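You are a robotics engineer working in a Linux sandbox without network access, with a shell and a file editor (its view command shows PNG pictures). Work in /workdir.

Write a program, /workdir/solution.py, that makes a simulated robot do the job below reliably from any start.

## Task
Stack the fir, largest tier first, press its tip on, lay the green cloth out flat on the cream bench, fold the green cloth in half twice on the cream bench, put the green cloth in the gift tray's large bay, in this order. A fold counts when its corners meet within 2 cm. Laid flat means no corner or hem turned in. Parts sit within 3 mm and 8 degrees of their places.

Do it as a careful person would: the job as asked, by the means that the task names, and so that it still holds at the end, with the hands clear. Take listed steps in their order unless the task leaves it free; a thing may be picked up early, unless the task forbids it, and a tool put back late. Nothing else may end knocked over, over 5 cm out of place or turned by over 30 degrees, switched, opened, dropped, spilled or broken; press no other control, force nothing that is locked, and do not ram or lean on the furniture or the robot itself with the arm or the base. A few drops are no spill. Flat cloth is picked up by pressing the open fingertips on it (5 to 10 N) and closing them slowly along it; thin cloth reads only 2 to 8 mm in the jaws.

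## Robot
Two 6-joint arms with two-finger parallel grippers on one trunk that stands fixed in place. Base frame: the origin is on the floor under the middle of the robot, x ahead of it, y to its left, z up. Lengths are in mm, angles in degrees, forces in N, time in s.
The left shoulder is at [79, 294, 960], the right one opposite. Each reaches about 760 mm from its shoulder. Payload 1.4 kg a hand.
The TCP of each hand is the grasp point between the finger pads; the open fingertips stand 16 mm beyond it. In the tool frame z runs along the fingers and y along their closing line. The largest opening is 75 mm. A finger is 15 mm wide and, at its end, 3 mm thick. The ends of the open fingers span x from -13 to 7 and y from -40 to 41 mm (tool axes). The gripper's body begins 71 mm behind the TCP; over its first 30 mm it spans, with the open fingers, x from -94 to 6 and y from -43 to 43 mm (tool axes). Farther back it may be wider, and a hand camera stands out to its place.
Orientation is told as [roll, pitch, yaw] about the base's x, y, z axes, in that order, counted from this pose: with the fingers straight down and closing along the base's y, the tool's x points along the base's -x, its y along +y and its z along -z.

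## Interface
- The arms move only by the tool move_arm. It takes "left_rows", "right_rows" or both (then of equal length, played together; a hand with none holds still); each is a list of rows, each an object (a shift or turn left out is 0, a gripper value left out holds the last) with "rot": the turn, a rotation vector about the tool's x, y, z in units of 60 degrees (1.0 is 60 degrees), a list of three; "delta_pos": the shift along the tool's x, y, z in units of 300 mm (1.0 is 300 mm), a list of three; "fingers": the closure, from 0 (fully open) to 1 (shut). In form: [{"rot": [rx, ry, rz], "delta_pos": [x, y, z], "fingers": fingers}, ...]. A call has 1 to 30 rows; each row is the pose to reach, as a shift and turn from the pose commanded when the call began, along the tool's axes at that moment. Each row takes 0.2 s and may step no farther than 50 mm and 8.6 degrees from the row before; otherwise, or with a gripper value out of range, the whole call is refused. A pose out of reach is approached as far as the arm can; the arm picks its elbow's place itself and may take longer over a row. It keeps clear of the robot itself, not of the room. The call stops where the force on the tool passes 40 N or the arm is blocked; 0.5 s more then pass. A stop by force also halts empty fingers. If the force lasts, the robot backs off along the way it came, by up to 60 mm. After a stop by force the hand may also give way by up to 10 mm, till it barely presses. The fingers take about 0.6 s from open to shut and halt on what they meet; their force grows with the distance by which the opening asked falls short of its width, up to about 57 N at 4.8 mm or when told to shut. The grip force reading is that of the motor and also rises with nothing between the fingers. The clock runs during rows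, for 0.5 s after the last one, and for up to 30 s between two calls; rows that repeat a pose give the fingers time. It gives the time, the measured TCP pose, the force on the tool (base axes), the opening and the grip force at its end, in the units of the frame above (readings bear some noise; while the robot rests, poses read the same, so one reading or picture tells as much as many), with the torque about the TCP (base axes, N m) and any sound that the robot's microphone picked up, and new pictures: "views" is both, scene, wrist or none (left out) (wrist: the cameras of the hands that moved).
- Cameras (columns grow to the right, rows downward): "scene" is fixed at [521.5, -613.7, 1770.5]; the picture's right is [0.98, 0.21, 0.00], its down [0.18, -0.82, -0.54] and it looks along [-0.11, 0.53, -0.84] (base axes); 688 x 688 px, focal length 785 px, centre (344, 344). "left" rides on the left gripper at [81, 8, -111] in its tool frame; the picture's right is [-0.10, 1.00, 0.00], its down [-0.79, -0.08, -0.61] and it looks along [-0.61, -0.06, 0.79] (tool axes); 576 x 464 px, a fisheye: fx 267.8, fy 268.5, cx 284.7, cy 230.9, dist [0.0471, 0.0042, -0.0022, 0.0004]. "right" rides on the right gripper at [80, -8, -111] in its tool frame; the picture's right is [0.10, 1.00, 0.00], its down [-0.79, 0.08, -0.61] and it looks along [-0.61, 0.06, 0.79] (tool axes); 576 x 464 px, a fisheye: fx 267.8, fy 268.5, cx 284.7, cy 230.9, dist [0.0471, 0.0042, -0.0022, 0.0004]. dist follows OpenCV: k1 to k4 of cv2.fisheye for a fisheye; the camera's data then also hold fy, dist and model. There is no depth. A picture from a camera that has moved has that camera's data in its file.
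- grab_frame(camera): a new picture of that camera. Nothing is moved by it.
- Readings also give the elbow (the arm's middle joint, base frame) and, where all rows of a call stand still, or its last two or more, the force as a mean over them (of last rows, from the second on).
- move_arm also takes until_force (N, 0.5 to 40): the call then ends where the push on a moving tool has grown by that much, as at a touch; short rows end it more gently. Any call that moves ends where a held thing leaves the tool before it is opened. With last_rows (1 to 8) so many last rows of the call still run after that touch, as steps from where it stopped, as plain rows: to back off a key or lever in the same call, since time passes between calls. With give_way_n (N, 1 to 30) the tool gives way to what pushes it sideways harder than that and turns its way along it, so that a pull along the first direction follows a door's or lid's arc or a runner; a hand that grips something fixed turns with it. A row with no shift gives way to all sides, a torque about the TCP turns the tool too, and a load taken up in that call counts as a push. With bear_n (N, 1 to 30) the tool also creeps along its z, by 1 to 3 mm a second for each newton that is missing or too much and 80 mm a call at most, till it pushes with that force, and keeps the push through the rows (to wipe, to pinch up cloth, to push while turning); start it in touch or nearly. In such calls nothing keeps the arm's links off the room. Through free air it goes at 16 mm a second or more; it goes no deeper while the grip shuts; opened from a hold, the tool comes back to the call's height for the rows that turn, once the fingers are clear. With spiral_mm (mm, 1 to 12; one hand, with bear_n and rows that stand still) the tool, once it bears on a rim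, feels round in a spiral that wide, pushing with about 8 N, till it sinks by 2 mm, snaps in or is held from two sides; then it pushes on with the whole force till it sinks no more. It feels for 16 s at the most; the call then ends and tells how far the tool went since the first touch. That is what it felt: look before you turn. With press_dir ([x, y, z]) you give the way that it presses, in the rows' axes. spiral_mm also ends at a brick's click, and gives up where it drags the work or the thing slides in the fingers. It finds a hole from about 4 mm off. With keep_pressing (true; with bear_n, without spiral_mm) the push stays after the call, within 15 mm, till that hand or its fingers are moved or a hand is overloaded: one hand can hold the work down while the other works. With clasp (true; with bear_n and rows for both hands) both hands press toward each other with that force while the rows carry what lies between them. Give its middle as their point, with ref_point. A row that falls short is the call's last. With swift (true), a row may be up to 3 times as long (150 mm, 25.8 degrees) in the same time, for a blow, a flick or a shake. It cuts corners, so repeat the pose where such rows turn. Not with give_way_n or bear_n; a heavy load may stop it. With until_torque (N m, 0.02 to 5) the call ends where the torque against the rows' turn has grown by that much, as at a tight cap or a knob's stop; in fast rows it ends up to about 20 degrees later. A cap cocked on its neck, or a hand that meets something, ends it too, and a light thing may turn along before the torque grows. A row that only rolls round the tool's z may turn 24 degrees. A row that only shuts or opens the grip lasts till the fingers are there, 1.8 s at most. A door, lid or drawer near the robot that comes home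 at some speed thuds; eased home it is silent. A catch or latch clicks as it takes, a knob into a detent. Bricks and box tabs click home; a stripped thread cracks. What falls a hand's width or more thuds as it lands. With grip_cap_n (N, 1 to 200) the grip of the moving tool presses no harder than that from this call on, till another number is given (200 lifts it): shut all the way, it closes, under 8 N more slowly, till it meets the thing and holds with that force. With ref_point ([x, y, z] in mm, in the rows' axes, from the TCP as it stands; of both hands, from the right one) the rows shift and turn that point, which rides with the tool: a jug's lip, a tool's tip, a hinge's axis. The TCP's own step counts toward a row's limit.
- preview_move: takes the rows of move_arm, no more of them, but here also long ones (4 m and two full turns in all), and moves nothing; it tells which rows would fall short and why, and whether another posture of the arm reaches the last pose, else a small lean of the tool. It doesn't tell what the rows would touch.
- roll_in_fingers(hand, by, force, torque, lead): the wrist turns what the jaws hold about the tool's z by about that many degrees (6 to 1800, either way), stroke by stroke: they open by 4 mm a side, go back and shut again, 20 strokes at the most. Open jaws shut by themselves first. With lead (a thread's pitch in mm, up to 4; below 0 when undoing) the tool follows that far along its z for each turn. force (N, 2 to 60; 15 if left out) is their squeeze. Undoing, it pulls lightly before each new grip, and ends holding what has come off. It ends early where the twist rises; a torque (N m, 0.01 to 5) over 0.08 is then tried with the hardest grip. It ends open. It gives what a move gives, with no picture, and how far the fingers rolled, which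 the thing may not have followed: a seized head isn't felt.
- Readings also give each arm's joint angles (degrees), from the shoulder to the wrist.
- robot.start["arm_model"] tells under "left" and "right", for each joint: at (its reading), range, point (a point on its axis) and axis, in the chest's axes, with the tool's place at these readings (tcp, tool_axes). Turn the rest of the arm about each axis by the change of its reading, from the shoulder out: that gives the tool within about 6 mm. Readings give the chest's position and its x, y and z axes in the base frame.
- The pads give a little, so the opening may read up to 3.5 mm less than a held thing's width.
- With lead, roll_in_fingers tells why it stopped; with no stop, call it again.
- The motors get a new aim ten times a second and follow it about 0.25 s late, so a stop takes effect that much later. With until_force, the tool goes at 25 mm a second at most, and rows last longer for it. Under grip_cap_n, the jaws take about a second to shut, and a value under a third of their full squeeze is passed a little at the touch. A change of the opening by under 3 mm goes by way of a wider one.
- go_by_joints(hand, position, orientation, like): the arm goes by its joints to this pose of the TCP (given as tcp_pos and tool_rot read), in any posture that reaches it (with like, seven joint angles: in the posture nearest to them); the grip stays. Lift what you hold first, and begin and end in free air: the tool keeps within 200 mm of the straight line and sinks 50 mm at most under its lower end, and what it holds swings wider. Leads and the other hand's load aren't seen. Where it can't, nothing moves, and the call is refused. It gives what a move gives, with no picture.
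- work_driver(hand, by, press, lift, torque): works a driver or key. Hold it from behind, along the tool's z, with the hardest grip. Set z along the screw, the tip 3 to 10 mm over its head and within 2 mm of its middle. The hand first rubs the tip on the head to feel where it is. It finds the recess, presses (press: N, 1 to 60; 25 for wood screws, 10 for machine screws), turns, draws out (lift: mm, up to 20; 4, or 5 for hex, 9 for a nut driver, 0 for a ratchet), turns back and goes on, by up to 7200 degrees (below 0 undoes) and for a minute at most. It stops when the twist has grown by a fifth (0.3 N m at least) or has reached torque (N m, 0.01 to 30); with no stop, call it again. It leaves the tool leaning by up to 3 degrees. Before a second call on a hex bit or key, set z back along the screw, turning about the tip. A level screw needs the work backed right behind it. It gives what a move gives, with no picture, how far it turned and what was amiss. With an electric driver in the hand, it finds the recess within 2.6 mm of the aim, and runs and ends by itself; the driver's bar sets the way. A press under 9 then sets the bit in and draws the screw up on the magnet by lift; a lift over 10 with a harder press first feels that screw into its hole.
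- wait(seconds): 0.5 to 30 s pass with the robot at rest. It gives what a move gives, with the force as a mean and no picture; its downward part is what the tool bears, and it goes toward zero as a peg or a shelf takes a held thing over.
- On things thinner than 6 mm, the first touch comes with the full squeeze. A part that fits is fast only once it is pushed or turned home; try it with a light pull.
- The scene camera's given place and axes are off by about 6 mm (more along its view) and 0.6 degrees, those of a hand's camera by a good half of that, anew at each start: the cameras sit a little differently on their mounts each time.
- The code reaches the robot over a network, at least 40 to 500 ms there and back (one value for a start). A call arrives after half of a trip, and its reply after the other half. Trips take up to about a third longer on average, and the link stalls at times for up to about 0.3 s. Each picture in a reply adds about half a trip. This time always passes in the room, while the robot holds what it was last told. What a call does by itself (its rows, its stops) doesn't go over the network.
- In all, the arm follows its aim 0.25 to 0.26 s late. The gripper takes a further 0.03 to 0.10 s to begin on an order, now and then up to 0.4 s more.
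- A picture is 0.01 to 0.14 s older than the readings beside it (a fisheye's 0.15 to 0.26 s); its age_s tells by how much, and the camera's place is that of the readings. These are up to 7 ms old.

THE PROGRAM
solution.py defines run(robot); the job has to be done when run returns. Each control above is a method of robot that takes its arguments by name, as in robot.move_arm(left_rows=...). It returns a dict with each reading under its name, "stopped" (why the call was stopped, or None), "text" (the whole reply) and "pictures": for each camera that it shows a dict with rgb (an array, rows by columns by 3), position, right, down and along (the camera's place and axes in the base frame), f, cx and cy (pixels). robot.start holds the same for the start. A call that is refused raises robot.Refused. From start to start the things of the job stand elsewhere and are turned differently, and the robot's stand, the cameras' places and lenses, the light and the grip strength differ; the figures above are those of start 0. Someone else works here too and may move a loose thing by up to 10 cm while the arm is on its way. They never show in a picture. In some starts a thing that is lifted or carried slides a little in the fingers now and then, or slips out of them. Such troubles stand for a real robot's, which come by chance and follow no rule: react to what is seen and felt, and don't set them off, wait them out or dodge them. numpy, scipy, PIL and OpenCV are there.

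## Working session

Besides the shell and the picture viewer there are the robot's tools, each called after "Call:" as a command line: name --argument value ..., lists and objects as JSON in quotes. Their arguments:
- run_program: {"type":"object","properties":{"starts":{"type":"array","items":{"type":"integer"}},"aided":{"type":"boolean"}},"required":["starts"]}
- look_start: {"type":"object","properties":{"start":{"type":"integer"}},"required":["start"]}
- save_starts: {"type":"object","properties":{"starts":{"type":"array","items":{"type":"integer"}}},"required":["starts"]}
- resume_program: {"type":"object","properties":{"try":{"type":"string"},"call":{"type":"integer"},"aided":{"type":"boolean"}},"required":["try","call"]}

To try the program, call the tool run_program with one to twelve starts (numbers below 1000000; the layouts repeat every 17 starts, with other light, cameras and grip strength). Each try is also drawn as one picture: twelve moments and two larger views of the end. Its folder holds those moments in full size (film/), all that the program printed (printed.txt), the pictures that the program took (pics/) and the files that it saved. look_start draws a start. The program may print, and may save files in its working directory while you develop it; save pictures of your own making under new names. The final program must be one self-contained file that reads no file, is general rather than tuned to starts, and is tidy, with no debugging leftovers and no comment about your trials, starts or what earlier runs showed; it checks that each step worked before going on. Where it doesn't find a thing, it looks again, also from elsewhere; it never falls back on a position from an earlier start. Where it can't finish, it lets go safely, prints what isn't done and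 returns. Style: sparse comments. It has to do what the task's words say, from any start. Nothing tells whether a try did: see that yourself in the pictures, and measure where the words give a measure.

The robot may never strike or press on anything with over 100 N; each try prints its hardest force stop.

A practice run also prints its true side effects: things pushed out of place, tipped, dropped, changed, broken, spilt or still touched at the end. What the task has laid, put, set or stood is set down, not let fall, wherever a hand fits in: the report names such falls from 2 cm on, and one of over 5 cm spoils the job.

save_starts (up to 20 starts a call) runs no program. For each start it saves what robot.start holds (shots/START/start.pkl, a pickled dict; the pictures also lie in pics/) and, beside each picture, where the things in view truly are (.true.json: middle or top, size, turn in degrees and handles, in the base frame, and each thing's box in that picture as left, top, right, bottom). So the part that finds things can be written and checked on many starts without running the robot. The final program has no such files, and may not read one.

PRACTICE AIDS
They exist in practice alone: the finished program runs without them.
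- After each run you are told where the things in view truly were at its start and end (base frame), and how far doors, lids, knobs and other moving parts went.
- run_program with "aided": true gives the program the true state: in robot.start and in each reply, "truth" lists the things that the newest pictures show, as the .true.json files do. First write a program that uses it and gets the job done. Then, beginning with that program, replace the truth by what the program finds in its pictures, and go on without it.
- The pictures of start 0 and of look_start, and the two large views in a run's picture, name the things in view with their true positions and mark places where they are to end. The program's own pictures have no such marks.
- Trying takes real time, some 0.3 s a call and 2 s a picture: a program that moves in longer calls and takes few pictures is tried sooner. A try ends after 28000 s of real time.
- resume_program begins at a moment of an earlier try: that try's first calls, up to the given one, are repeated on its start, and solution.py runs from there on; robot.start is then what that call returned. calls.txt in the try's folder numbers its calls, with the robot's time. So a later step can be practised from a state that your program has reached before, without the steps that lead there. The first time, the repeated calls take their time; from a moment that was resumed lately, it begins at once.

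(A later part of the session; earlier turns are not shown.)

View /workdir/dev/a.jpg

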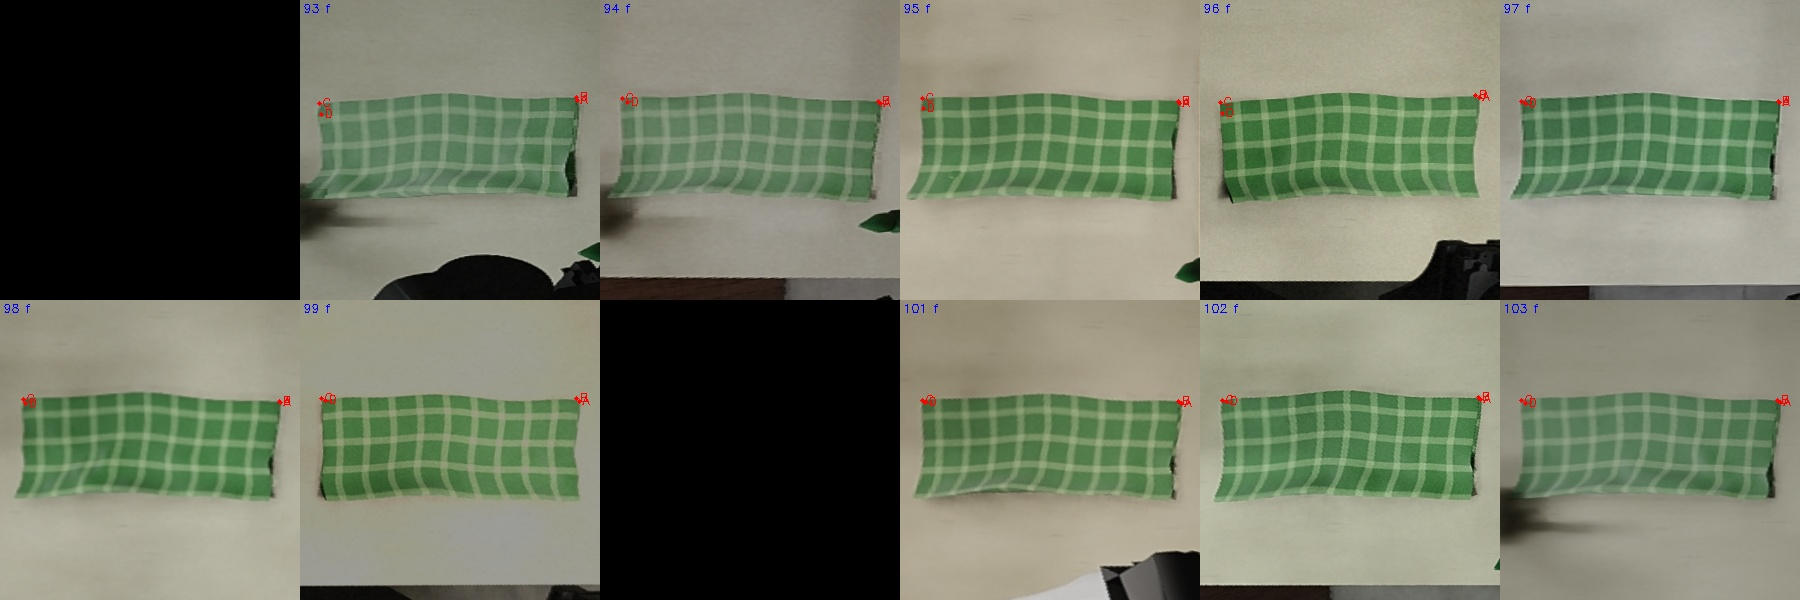

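```bash
cd /workdir; ls dev src; wc -l src/*
```

```text
dev:
a.jpg
an1.py
an10.py
an11.py
an12.py
an13.py
an14.py
an15.py
an16.py
an17.py
an18.py
an19.py
an2.py
an3.py
an4.py
an5.py
an6.py
an7.py
an8.py
an9.py
base0.py
blob.py
build.sh
common.py
devtail.py
e.py
e1.py
e2.py
e3.py
ed.py
film.py
fits3.pkl
last.sh
lib.py
m0.jpg
m1.jpg
m2.jpg
o1.txt
o2.txt
pnp.py
rep.py
sheet.py
src_v1
src_v10
src_v11
src_v12
src_v13
src_v2
src_v3
src_v4
src_v5
src_v6
src_v7
src_v8
src_v9
stage.py
state.py
t.py
t10.py
t11.py
t12.py
t13.py
t14.py
t15.py
t16.py
t17.py
t18.py
t19.py
t2.py
t20.py
t21.py
t22.py
t23.py
t24.py
t25.py
t26.py
t27.py
t3.py
t4.py
t5.py
t6.py
t7.py
t8.py
t9.py
t_room.py
th_003_start0_left.pkl
th_003_start0_right.pkl
views3.pkl
x1.py
x10.py
x11.py
x12.py
x13.py
x14.py
x15.py
x16.py
x17.py
x2.py
x3.py
x4.py
x5.py
x6.py
x7.py
x8.py
x9.py
xl2.py
xlib.py
xv.py

src:
a_geometry.py
b_vision.py
c_arm.py
d_cell.py
e_fir.py
f_shape.py
g_strokes.py
h_cloth.py
z_main.py
   120 src/a_geometry.py
   244 src/b_vision.py
   238 src/c_arm.py
   290 src/d_cell.py
   591 src/e_fir.py
   126 src/f_shape.py
   174 src/g_strokes.py
   440 src/h_cloth.py
    28 src/z_main.py
  2251 total
```

```bash
cd /workdir; cat src/e_fir.py
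```

```text
# ----------------------------------------------------------------- the fir

class Part:
    """A turned piece, as rings of (radius, height)."""

    def __init__(self, name, *rings):
        self.name, self.radius, self.height = name, rings[0][0], rings[-1][1]
        circle = heading(np.arange(0, 360, 5))
        self.points = np.vstack([at(radius * circle, z) for radius, z in rings])

    def outline(self, view, base, R=np.eye(3), swell=0.0):
        scale = 1 + swell / self.radius
        pixels = view.project(base + (self.points * [scale, scale, 1]) @ R.T)
        normals = heading(np.arange(0, 360, 10))
        return pixels[(pixels @ normals.T).argmax(0)], normals


TIERS = [Part(name + ' tier', (radius, 0.0), (radius, 6.7), (radius - 9, 17.0)) for name, radius in
         (('largest', 29.0), ('large', 25.7), ('middle', 22.5), ('small', 19.2), ('smallest', 16.0))]
TIP = Part('tip', (13.0, 0.0), (13.0, 10.0), (1.0, 31.0))
FOOT = Part('foot', (42.0, 0.0), (42.0, 14.0))
POST_RADIUS = 4.0
POST_TOP_Z = TRAY_FLOOR_Z + 128
FIRST_SEAT_Z = TRAY_FLOOR_Z + 35
FIR_ENVELOPE = ((30, FIRST_SEAT_Z + 30), (23, FIRST_SEAT_Z + 62), (16, FIRST_SEAT_Z + 118))


def fit_part(view, part, centre, spread=3.0):
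    """Where a part stands on the bench, how much wider it looks than it is, and how well it fits."""
    def draw(x):
        return part.outline(view, at(centre + x[:2], BENCH_Z), swell=x[2])

    x, _, matched = fit_edges(view.red, view.blind, draw, np.diag([spread ** 2, spread ** 2, 4.0]), 12, noise=0.5)
    return centre + x[:2], x[2], matched.mean()


def green_spots(view):
    """Middle and radius of each small round green thing, taken to stand on the bench."""
    spots, green = [], cv2.GaussianBlur(view.green, (0, 0), 1.0)
    # The higher levels part neighbours that touch in the picture; the cloth's squares are too pale for them.
    for level, core in ((0.06, 0.17), (0.14, 0.35), (0.3, 0.37)):
        for contour in cv2.findContours(np.uint8(green > level), cv2.RETR_EXTERNAL, cv2.CHAIN_APPROX_NONE)[0]:
            if len(contour) < 16 or cv2.contourArea(contour) < 30:
                continue
            points = view.cast(contour[:, 0], BENCH_Z + 4)
            away = unit(points.mean(0) - view.t[:2])
            depth, across = points @ away, points @ perp(away)
            radius = np.ptp(across) / 2
            centre = (depth.min() + radius) * away + (across.min() + radius) * perp(away)
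            if not 9 < radius < 38 or np.ptp(depth) > 130 or any(norm(centre - spot) < 15 for spot, _ in spots):
                continue
            fits = [(part, *fit_part(view, part, centre)) for part in TIERS + [TIP] if -9.1 < part.radius - radius < 5]
            part, centre, swell, quality = max(fits, key=lambda fit: fit[3] - 0.1 * abs(fit[2]))
            inside = cv2.fillPoly(np.zeros(green.shape, np.uint8), [contour], 1) > 0
            if quality > 0.6 and np.percentile(green[inside], 85) > core and view.blind[inside].mean() < 0.3:
                spots.append((centre, part.radius + swell + 0.4))
    return spots


def find_foot(view, tray):
    """The middle of the dark red disc in the tray, or None."""
    cells = place(tray, grid(-TRAY_SIZE / 2, TRAY_SIZE / 2, 2.0))
    redness = np.float32(view.sample(view.green, at(cells, TRAY_FLOOR_Z + FOOT.height)))
    redness = np.float32(redness < np.median(redness) - 0.07)
    disc = np.float32(cv2.getStructuringElement(cv2.MORPH_ELLIPSE, (41, 41)))
    cover = cv2.filter2D(redness, -1, disc / disc.sum(), borderType=cv2.BORDER_CONSTANT)
    if cover.max() < 0.3:
        return None
    centre = cells[np.unravel_index(cover.argmax(), cover.shape)]
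    x = fit_edges(view.grey, view.blind, lambda x: FOOT.outline(view, at(centre + x, TRAY_FLOOR_Z)), 9 * np.eye(2), 20)[0]
    return centre + x


def find_post_top(view, guess):
    """The middle of the post's pale end in a hand's view, or None."""
    cells = guess + grid([-16, -16], [16, 16], 0.5)
    plan = np.log(np.maximum(view.sample(view.red, at(cells, POST_TOP_Z)), 0) + 30)
    circle = heading(np.arange(0, 360, 15))
    index = grid([0, 0], plan.shape, 1)[..., None, ::-1]
    drop = pick(plan, index + circle * 2 * (POST_RADIUS - 1.2)) - pick(plan, index + circle * 2 * (POST_RADIUS + 1.2))
    score = np.clip(drop, -0.3, 0.3).mean(-1)
    centre = cells[np.unravel_index(score.argmax(), score.shape)]

    def draw(x):
        rim = at(centre + x[:2] + (POST_RADIUS + x[2]) * circle, POST_TOP_Z)
        return view.project(rim), view.normals(rim, -circle)

    x, _, matched = fit_edges(view.red, view.blind, draw, np.diag([0.5, 0.5, 0.04]), 15, noise=0.5)
    say('   post top', centre + x[:2], 'from', guess, round(score.max(), 2), matched.mean(), round(x[2], 2))  #dev
    return centre + x[:2] if score.max() > 0.15 and matched.mean() > 0.7 else None


def stray_blobs(view, known):
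    """Small green patches beside some known (part, base): their rough place, and their outline's pixels with a mark where it is cut."""
    covered = np.zeros(view.blind.shape, np.uint8)
    for part, base in known:
        cv2.fillConvexPoly(covered, np.int32(np.rint(part.outline(view, base, swell=2.0)[0])), 1)
    covered = (cv2.dilate(covered, np.ones((5, 5))) > 0) | view.blind
    cut = cv2.dilate(np.uint8(covered), np.ones((5, 5))) > 0
    green = cv2.GaussianBlur(view.green, (0, 0), 1.0)
    peak = cv2.dilate(green, np.ones((9, 9)))
    mask = cv2.morphologyEx(np.uint8((green > np.clip(0.45 * peak, 0.07, 0.16)) & ~covered), cv2.MORPH_OPEN, np.ones((3, 3)))
    blobs = []
    for contour in cv2.findContours(mask, cv2.RETR_EXTERNAL, cv2.CHAIN_APPROX_NONE)[0]:
        points = view.cast(contour[:, 0], BENCH_Z + 18)
        if 200 < area(points) < 6000 and pick(peak, contour[:, 0]).max() > 0.17:
            blobs.append((centroid(points), contour[:, 0], pick(cut, contour[:, 0])))
    return blobs


def fit_fallen(part, sightings):
    """Base and axis of a part that may lie any way up, from its blobs in several views."""
    normals = heading(np.arange(0, 360, 10))
    extremes = [(pixels @ normals.T).argmax(0) for _, _, pixels, _ in sightings]

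    def pose(x):
        R = turn([x[3], x[4], 0])
        return x[:3] - 8 * R[:, 2], R

    def misfit(x):
        return np.concatenate([(dot(part.outline(view, *pose(x))[0] - pixels[k], normals) + x[5])[~cut[k]]
                               for (view, _, pixels, cut), k in zip(sightings, extremes)] + [2 * x[5:]])

    def cost(fit):
        """Outlines hardly tell a tier's top from its bottom; the place of the hole does."""
        base, R = pose(fit.x)
        holes = [view.sample(view.rgb[..., 1] - view.rgb[..., 0], [base + part.height * R[:, 2] * ((view.t - base) @ R[:, 2] > 0)])
                 for view, *_ in sightings]
        return (fit.cost + 5) * (1 if part is TIP else np.mean(np.maximum(holes, 0)) + 10)

    guess = at(np.mean([spot for _, spot, _, _ in sightings], 0), BENCH_Z + 18)
    fits = [least_squares(misfit, [*guess, *tilt * heading(azimuth), 0], loss='cauchy', x_scale=[1, 1, 1, 4, 4, 1], ftol=1e-3)
            for tilt in (20, 100, 165) for azimuth in range(0, 360, 60)]
    say('   fallen', len(sightings), [(round(f.cost), round(cost(f)), round(norm(f.x[3:5]))) for f in sorted(fits, key=cost)[:16:3]])  #dev
    # Its shaded underside makes a part seem to lie higher than it does.
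    return pose(min(fits, key=cost).x - [0, 0, 2, 0, 0, 0])


class Fir:
    """Stacks the tiers on the post and presses the tip on."""

    # Leaning back, the gripper's body passes beside the post and the camera looks down it.
    THREADING_LEANS = (-21, -17, -25)
    FETCHING_LEANS = (0, 15, 28, 36, 42, 46, 49)
    SIGHT_OFFSET = 1.3  # a held part lies this much nearer to the camera's side than its outline shows

    def __init__(self, cell):
        self.cell = cell
        self.loose = TIERS + [TIP]

    def build(self):
        cell = self.cell
        self.survey(cell.camera)
        seat = FIRST_SEAT_Z
        for part in TIERS + [TIP]:
            for attempt in range(8):
                felt = self.mount(part, seat)
                if felt and self.seen_seated(seat):
                    break
                for hand in cell.hands:
                    if hand.load:
                        hand.load = 0.0
                        self.rescue(part, hand.pose[0][:2])
                self.survey()
                if attempt > 2 or part not in cell.parts:
                    self.rescue(part, cell.parts.pop(part, cell.post))
                if part not in cell.parts and (felt or self.seen_seated(seat)):
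                    break
            else:
                raise Failed(f'the {part.name} is not on the fir')
            self.loose.remove(part)
            seat += part.height
        if 'snap' not in cell.heard:
            raise Failed('the tip did not snap onto the post')

    def survey(self, view=None):
        """Find the foot and the loose parts; a hand looks for what the scene camera misses."""
        cell = self.cell
        view = view or cell.overlook(cell.bench_points())
        cell.parts = {}
        cell.note_tray(view)
        self.note_foot(view)
        self.note_parts(view, self.loose)
        cell.warm_up(cell.right)
        for hand, x, y, lean in ((cell.right, 400, -80, 22), (cell.right, 300, -200, 0), (cell.right, 420, -330, 25),
                                 (cell.left, 380, 60, 15), (cell.left, 380, 280, 15)):
            missing = [part for part in self.loose if part not in cell.parts]
            if not missing and cell.post is not None:
                break
            cell.warm_up(hand)
            cell.make_way(cell.other(hand))
            p = np.array([x, cell.bench[1] + y, 940.0])
            cell.travel(hand, p, attitude(bearing(p - SHOULDER[hand.side]), lean), 75, views='wrist')
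            view = cell.glance(hand)
            self.note_foot(view)
            self.note_parts(view, missing)
        say('survey', cell.post, {p.name: c for p, c in cell.parts.items()})  #dev
        if cell.post is None:
            raise Failed("the fir's foot was not found")

    def note_foot(self, view):
        if self.cell.post is None:
            self.cell.post = find_foot(view, self.cell.tray)

    def note_parts(self, view, parts, near=None):
        """Tell some parts in a view by their size. Returns those seen."""
        cell = self.cell
        taken = [centre for part, centre in cell.parts.items() if part not in parts]
        spots = [(centre, radius) for centre, radius in green_spots(view)
                 if cell.on_bench(centre, -10) and (near is None or norm(centre - near) < 130)
                 and all(norm(centre - other) > 25 for other in taken) and not self.behind_post(view, centre)]
        say('   spots', [(np.round(c, 1).tolist(), round(float(r), 1)) for c, r in spots])  #dev
        if not spots:
            return []
        misfit = np.array([[abs(part.radius - radius) / (3 if norm(cell.parts.get(part, 0) - centre) < 15 else 1)
                            for centre, radius in spots] for part in parts])
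        seen = {parts[i]: spots[j][0] for i, j in zip(*linear_sum_assignment(np.minimum(misfit, 3) ** 2))
                if misfit[i, j] < (2.5 if near is None else 1.2)}
        cell.parts = {part: centre for part, centre in cell.parts.items()
                      if all(norm(centre - other) > 15 for other in seen.values())} | seen
        return list(seen)

    def behind_post(self, view, centre):
        if self.cell.post is None:
            return False
        stack = np.array([[*self.cell.post, FIRST_SEAT_Z + 17 * k, 8] for k in range(7 - len(self.loose))])
        return screened(view.t, at(centre, BENCH_Z + 8), stack)

    @staticmethod
    def hold_pose(centre, z, R):
        """The pose at which the fingertips' lowest corner is level with a part's base, on its diameter."""
        return at(centre, z) - lowest_corner(R) * [0.3, 0.3, 1], R

    def best_attitude(self, hand, part, centre, leans, heights, prefer=None):
        """The merit and rotation of the roomiest way to hold a part at some heights over a place."""
        cell, best = self.cell, (-np.inf, None)
        radial = bearing(centre - SHOULDER[hand.side][:2])
        for rank, lean in enumerate(leans):
            for twist in range(-110, 111, 10):
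                R = attitude(radial + twist, lean)
                poses = [self.hold_pose(centre, z, R) for z in heights]
                spare = min(slack(hand.side, *pose) for pose in poses)
                if spare < -8:
                    continue
                room = min(cell.clearance(hand, *pose, self.opening(part), centre, alone=True) for pose in poses)
                merit = min(room, 16) + 0.4 * min(spare, 12) - 1.5 * rank - 0.03 * abs(twist - (prefer or 0))
                if room > 3 and merit > best[0] and all(hand.reaches(*pose) for pose in poses):
                    best = merit, R
        return best

    @staticmethod
    def opening(part):
        return min(75.0, 2 * part.radius + 20)

    def mount(self, part, seat):
        cell, hand = self.cell, self.cell.right
        if part not in cell.parts:
            return False
        heights = (BENCH_Z, BENCH_Z + 45, BENCH_Z + 80)
        R = self.best_attitude(hand, part, cell.parts[part], self.THREADING_LEANS, heights, 50)[1]
        if R is None:
            if not self.fetch(part):
                return False
            R = self.best_attitude(hand, part, cell.parts[part], self.THREADING_LEANS, heights, 50)[1]
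        held = R is not None and self.pick_up(hand, part, R)
        return held and self.thread(hand, part, held, seat)

    def fetch(self, part):
        """Bring a part that lies awkwardly to a free place where the right hand can take it."""
        cell = self.cell
        heights = (BENCH_Z, BENCH_Z + 45)
        ways = [(*self.best_attitude(hand, part, cell.parts[part], self.FETCHING_LEANS + self.THREADING_LEANS, heights), hand)
                for hand in cell.hands]
        _, R, hand = max(ways, key=lambda way: way[0] + 3 * (way[2] is cell.right))
        if R is None:
            self.rake(part)
            return False
        cell.warm_up(hand)
        spot, there = self.free_place(hand, part, np.degrees(np.arcsin(-R[2, 0])), cell.parts[part])
        say('fetch', part.name, hand.side, spot)  #dev
        return self.pick_up(hand, part, R) and self.put_down(hand, part, spot, there)

    def rake(self, part):
        """Draw a part that cannot be grasped where it stands a little way, under the shut fingertips."""
        cell, centre = self.cell, self.cell.parts[part]
        others = np.array([other for other in cell.parts.values() if other is not centre] + [cell.post])
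        options = []
        for hand in cell.hands:
            radial = bearing(centre - SHOULDER[hand.side][:2])
            top = at(centre + 6 * heading(radial), BENCH_Z + part.height - 3 * (part is TIP))
            for lean, spin, veer in itertools.product(range(0, 71, 7), (90, -90), range(-180, 180, 20)):
< truncated lines 292-323 >
...elf.best_attitude(cell.right, part, spot, self.THREADING_LEANS[:1], heights, 50)[0] > 16:
                return spot, R
        raise Failed(f'there is no free place for the {part.name}')

    def holds(self, hand, part):
        return -5 < hand.width - 2 * part.radius < 2

    def put_down(self, hand, part, spot, R):
        cell = self.cell
        cell.travel(hand, *self.hold_pose(spot, BENCH_Z + 42, R), step=30)
        kept = self.holds(hand, part)
        if kept:
            cell.press({hand: self.hold_pose(spot, BENCH_Z, R)}, 2.0)
            cell.grip(hand, self.opening(part))
            cell.glide(hand, *self.hold_pose(spot, BENCH_Z + 45, R), step=20)
            cell.parts[part], hand.load = spot, 0.0
        return kept

    def pick_up(self, hand, part, R):
        """Take a part by its rim. Returns its base and axes in the hand's frame, or None."""
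        cell = self.cell
        cell.make_way(cell.other(hand))
        planned = cell.parts[part]
        say('pick', part.name, hand.side, planned, Rotation.from_matrix(R @ DOWN).as_euler('xyz', degrees=True))  #dev
        cell.travel(hand, *self.hold_pose(planned, BENCH_Z + 45 + max(0, -70 * R[2, 0]), R), 75, views='wrist')
        if part not in self.note_parts(cell.glance(hand), self.loose, planned) or norm(cell.parts[part] - planned) > 12:
            return None
        centre = cell.parts[part]
        if cell.clearance(hand, *self.hold_pose(centre, BENCH_Z, R), self.opening(part), centre) < 0:
            return None
        del cell.parts[part]
        cell.glide(hand, *self.hold_pose(centre, BENCH_Z + 36, R), self.opening(part))
        cell.press({hand: self.hold_pose(centre, BENCH_Z, R)}, 2.0)
        cell.drive({hand: [(*hand.aim, gap) for gap in (2 * part.radius + 3, 0, 0)]})
        p, grasp = hand.pose
        if self.holds(hand, part):
            cell.glide(hand, *self.hold_pose(centre, BENCH_Z + 45, R), step=15)
        if not self.holds(hand, part):
            cell.grip(hand, self.opening(part))
            cell.glide(hand, *self.hold_pose(centre, BENCH_Z + 45, R), step=20)
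            return None
        hand.load = part.radius
        return (at(centre, BENCH_Z) - at(p, self.hold_pose(centre, BENCH_Z, R)[0][2])) @ grasp * [1, 0, 1], grasp.T

    def see_held(self, view, part, held):
        """The held part's base in the hand's frame as the hand's view shows it, or None."""
        (p, R), (base, axes) = view.hand, held

        def draw(x):
            return part.outline(view, p + R @ base + at(x, 0.0), R @ axes, x[2])

        x, _, matched = fit_edges(view.red, view.blind, draw, np.diag([6.0, 6.0, 0.3]), 12, noise=0.5)
        say('   held', base, x, round(matched.mean(), 2))  #dev
        return base + at(x[:2] + self.SIGHT_OFFSET * unit(R[:2, 0]), 0.0) @ R if matched.mean() > 0.5 else None

    def sight(self, hand, part, held, R):
        """Look at the post's end and the held part in one picture. Returns the part's base, or None."""
        cell = self.cell
        for aside in (48, 60, 40):
            spot = cell.post - aside * unit(R[:2, 0])
            cell.travel(hand, at(spot, POST_TOP_Z + 14) - R @ held[0], R, step=30, views='wrist')
            if not self.holds(hand, part):
                return None
            view = cell.glance(hand)
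            base, top = self.see_held(view, part, held), find_post_top(view, cell.post)
            stash(cell, 'sight', view, post=cell.post, top=top, held=held, base=base, part=part.name)  #dev
            if top is None:
                foot = find_foot(view, cell.tray)
                cell.post = cell.post if foot is None else foot
            else:
                cell.post = top
                if base is not None:
                    return base
        return None

    def thread(self, hand, part, held, seat):
        """Slide a held part down the post and let go of it on its seat."""
        cell = self.cell
        lean = np.degrees(np.arcsin(-held[1][0, 2]))
        R = self.best_attitude(hand, part, cell.post, [lean], (seat, POST_TOP_Z + 15), 50)[1]
        if R is None:
            raise Failed('the post is out of reach')
        R = turn(np.degrees(np.cross(R @ held[1][:, 2], UP))) @ R

        def over(z):
            return at(cell.post, z) - R @ base, R

        def height():
            p, now = hand.pose
            return (p + now @ base)[2]

        for attempt in range(5):
            base = self.sight(hand, part, held, R)
            if base is None:
                break
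            cell.follow({hand: [over(POST_TOP_Z + 12), over(POST_TOP_Z + 6)]}, step=14, rest=2, views='wrist')
            cell.glance(hand)
            nudge = 1.5 * heading(120 * attempt) * (attempt > 1)
            for _ in range(5):
                off = cell.post + nudge - (hand.pose[0] + hand.pose[1] @ base)[:2]
                say('   off', off)  #dev
                if norm(off) < 0.6:
                    break
                cell.drive({hand: [(hand.aim[0] + at(0.8 * off, 0.0), hand.aim[1], 0)]})
            drop = height() - POST_TOP_Z + 6
            cell.drive({hand: [(hand.aim[0] - k * drop * UP, hand.aim[1], 0) for k in (0.25, 0.5, 0.75, 1, 1, 1)]})
            if self.press_home(hand, over(seat), height) if part is TIP else self.slide_down(hand, part, over, height, seat):
                cell.glide(hand, *over(height()))
                cell.grip(hand, self.opening(part))
                hand.load = 0.0
                cell.glide(hand, *over(POST_TOP_Z + 35), step=25)
                return True
            cell.glide(hand, *over(POST_TOP_Z + 14), step=10)
        if self.holds(hand, part):
            self.put_down(hand, part, *self.free_place(hand, part, lean, cell.post))
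        return False

    def slide_down(self, hand, part, over, height, seat):
        """Lower a tier to its seat. A hand that lags on the first steps has met the post's end."""
        for z in (POST_TOP_Z - 11, POST_TOP_Z - 17, seat - 1.5, seat - 6):
            self.cell.glide(hand, *over(z), step=10, rest=2)
            if not self.holds(hand, part) or z > seat and height() > z + 2.8:
                say('NOTE miss')  #dev
                return False
            if height() < seat + 4:
                break
        return height() < seat + 8

    def press_home(self, hand, pose, height):
        """Push the tip down till it snaps. Once it is low on the post it is never lifted, as the fir would come along."""
        cell, (p, R) = self.cell, pose
        for force in range(5, 41, 5):
            snapped = 'snap' in cell.heard
            cell.glide(hand, *hand.pushing(p, R, force), step=3, rest=2)
            if snapped or force >= 10 and height() > POST_TOP_Z - 4.5 and 'snap' not in cell.heard:
                break
            p = p + (pose[0] - hand.pose[0]) * [0.7, 0.7, 0]
        return 'snap' in cell.heard or height() < POST_TOP_Z - 8

    def seen_seated(self, seat):
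        """Whether the scene camera sees the post covered just over a seat."""
        cell = self.cell
        across = perp(unit(cell.post - cell.camera.t[:2]))
        points = at(along(cell.post - 6 * across, cell.post + 6 * across, 1), seat + 3)
        view = cell.overlook(points)
        say('   seated', view.sample(view.green, points).min())  #dev
        return view.sample(view.green, points).min() > 0.06

    def blobs(self, view):
        """What a view shows beside the stacked parts and those known to stand on the bench."""
        cell = self.cell
        known = [(part, at(centre, BENCH_Z)) for part, centre in cell.parts.items()]
        known += [(part, at(cell.post, FIRST_SEAT_Z + 17 * k)) for k, part in enumerate(TIERS + [TIP]) if part not in self.loose[1:]]
        return [blob for blob in stray_blobs(view, known) if cell.on_bench(blob[0], -10)]

    def rescue(self, part, spot):
        """Look for a part that may have fallen near a spot, and see that it stands upright and free on the bench."""
        cell = self.cell
        say('rescue', part.name, spot)  #dev
        for _ in range(6):
            pose = self.locate(part, spot)
            if pose is None:
                return
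            spot, tilt = pose[0][:2], angle_between(pose[1][:, 2], UP)
            say('LOCATED', pose[0] + pose[1][:, 2] * part.height / 2, round(tilt), true_part(cell, part))  #dev
            if tilt < 15 and pose[0][2] < BENCH_Z + 6 and (np.abs(local(cell.tray, spot)) - TRAY_SIZE / 2).max() > part.radius + 8:
                cell.parts[part] = spot
                return
            spot = self.set_upright(part, *pose)
            cell.note_tray(cell.overlook(cell.bench_points()))

    def locate(self, part, spot):
        """Look at a part from above and from several sides. Returns its base and rotation, or None."""
        cell, sightings = self.cell, []

        def note(view, reach):
            near = [blob for blob in self.blobs(view) if norm(blob[0] - spot) < reach]
            sightings.extend((view, *blob) for blob in sorted(near, key=lambda blob: norm(blob[0] - spot))[:1])
            stash(cell, 'fallen', view, spot=spot, pixels=near and sightings[-1][2:], part=part.name, post=cell.post, parts={p.name: c for p, c in cell.parts.items()}, true=true_part(cell, part))  #dev

        note(cell.peer(spot), 250)
        if not sightings:
            note(cell.overlook(cell.bench_points()), np.inf)
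            if not sightings:
                return None
            spot = sightings.pop()[1]
            note(cell.peer(spot), 55)
        spot = sightings[0][1] if sightings else spot
        hand = cell.left if spot[1] > 120 else cell.right
        cell.make_way(cell.other(hand))
        radial = bearing(spot - SHOULDER[hand.side][:2])
        for side in (-90, -30, 30, 90):
            for yaw, (short, z) in itertools.product(radial + side + np.array([0, -20, 20]), ((115, 835), (60, 860), (150, 900))):
                p, R = at(spot - short * heading(yaw), float(z)), attitude(yaw, 8)
                if slack(hand.side, *hand.roughly(p, R)) > 4 and cell.clearance(hand, p, R, 75) > 20:
                    cell.travel(hand, p, R, 75, views='wrist')
                    note(cell.glance(hand), 55)
                    break
        return fit_fallen(part, sightings) if len(sightings) > 1 else None

    def fallen_grips(self, hand, part, base, axes):
        """Ways to take a fallen part across its rim or its faces, as (merit, hand, position, rotation, width)."""
        cell, axis = self.cell, axes[:, 2]
        floor = TRAY_FLOOR_Z if (np.abs(local(cell.tray, base)) < TRAY_SIZE / 2).all() else BENCH_Z
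        spans = [(across, base + 4 * axis, 2 * part.radius, (6, 2)) for across in at(heading(np.arange(0, 360, 15)), 0.0) @ axes.T]
        if part is not TIP:
            spans += [(across, base + part.height / 2 * axis, part.height, (3, 15 - part.radius)) for across in (axis, -axis)]
        for across, middle, width, depths in (span for span in spans if abs(span[0][2]) < 0.8):
            down = unit(across * across[2] - UP)
            for lean, depth in itertools.product(range(-32, 53, 7), depths):
                R = np.column_stack([np.cross(across, down), across, down]) @ turn([0, -lean, 0])
                p = middle + depth * R[:, 2]
                spare = slack(hand.side, *hand.roughly(p + np.outer([0, 50], UP), np.array([R, R]))).min()
                if spare < 3:
                    continue
                balls, room = hand_balls(p, R, width + 8), cell.clearance(hand, p, R, width + 8, alone=True)
                sunk = -min(lowest(balls) - floor, pillar_gap(balls, cell.post, FOOT.radius, TRAY_FLOOR_Z + FOOT.height), 0)
                askew = max(angle_between(axis, -R[:, 2]) - 32 + 10 * unit(axis @ R[:, :2])[0], 0)
                if room > -3 and sunk < 3:
                    yield min(room, 8) - 2 * sunk + 2 * (depth == depths[0]) + 0.2 * min(spare, 15) - 0.2 * askew, hand, p, R, width

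    def righting_pose(self, hand, spot, points, axis, gap):
        """The pose that sets a body on a spot with its axis as nearly up as may be; both are given in the hand's frame."""
        body = hand_balls(np.zeros(3), np.eye(3), gap)
        tips = norm(body[:, [0, 2]]) < 25
        for tilt in np.linspace(min(angle_between(axis, -UP), 65), 0, 27):
            R = DOWN @ turn(tilt * unit(np.cross(UP, axis)))
            heights, bottom = body[:, :3] @ R[2] - body[:, 3], (points @ R[2]).min()
            p = at(spot, BENCH_Z - min(bottom, heights[tips].min()))
            turns = [turn(yaw * UP) @ R for yaw in range(0, 360, 15) if heights[~tips].min() > bottom + 3]
            merits = [min(self.cell.clearance(hand, p, R, gap), *(slack(hand.side, *hand.roughly(p + z * UP, R)) for z in (0, 50)))
                      for R in turns]
            if max(merits, default=0) > 5:
                return p, turns[np.argmax(merits)]
        raise Failed('a fallen part cannot be set down')

    def set_upright(self, part, base, axes):
        """Take a fallen part and set it down on a free place, turned toward upright. Returns where it is."""
        cell = self.cell
        grips = [grip for hand in cell.hands for grip in self.fallen_grips(hand, part, base, axes)]
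        if not grips:
            raise Failed(f'the fallen {part.name} is out of reach')
        _, hand, p, R, width = max(grips, key=lambda grip: grip[0] + 2 * (grip[1] is cell.right))
        say('   grip', hand.side, round(_, 1), p, Rotation.from_matrix(R @ DOWN).as_euler('xyz', degrees=True), width)  #dev
        cell.warm_up(hand)
        cell.make_way(cell.other(hand))
        above = p + 50 * UP + 15 * at(unit(base[:2] - cell.post), 0.0), R
        cell.travel(hand, *above, width + 10, views='wrist')
        cell.glance(hand)
        cell.follow({hand: [(p - 12 * R[:, 2] + 12 * UP, R), (p, R)]}, step=8, rest=2)
        cell.glide(hand, 2 * p - hand.pose[0], R, rest=1)
        cell.drive({hand: [(*hand.aim, gap) for gap in (width, 0, 0)]})
        cell.glide(hand, *above, step=8, rest=1)
        if hand.width < 8:
            return base[:2]
        hand.load, axis, gap = part.radius, axes[:, 2] @ R, hand.width + 14
        spot = self.free_place(hand, part, 0, base[:2])[0]
        p, R = self.righting_pose(hand, spot, (base - p + part.points @ axes.T) @ R, axis, gap)
        say('   righting', round(angle_between(R @ axis, UP)), hand.width)  #dev
        cell.travel(hand, p + 40 * UP, R, step=30)
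        aim = cell.press({hand: (p, R)}, 2.0)[hand][0]
        if angle_between(R @ axis, UP) > 50:
            # Held lightly and dragged on its edge, it tips over in the fingers.
            cell.grip(hand, 0, grip_cap_n=3)
            cell.glide(hand, *hand.pushing(aim - 0.7 * part.radius * at(unit(R[:2] @ axis), 0.1), R, 3), step=3, rest=1)
        cell.grip(hand, gap, grip_cap_n=200)
        hand.load = 0.0
        cell.follow({hand: [(p - 20 * R[:, 2] + 5 * UP, R), (p + 50 * UP, R)]}, step=12)
        return spot
```

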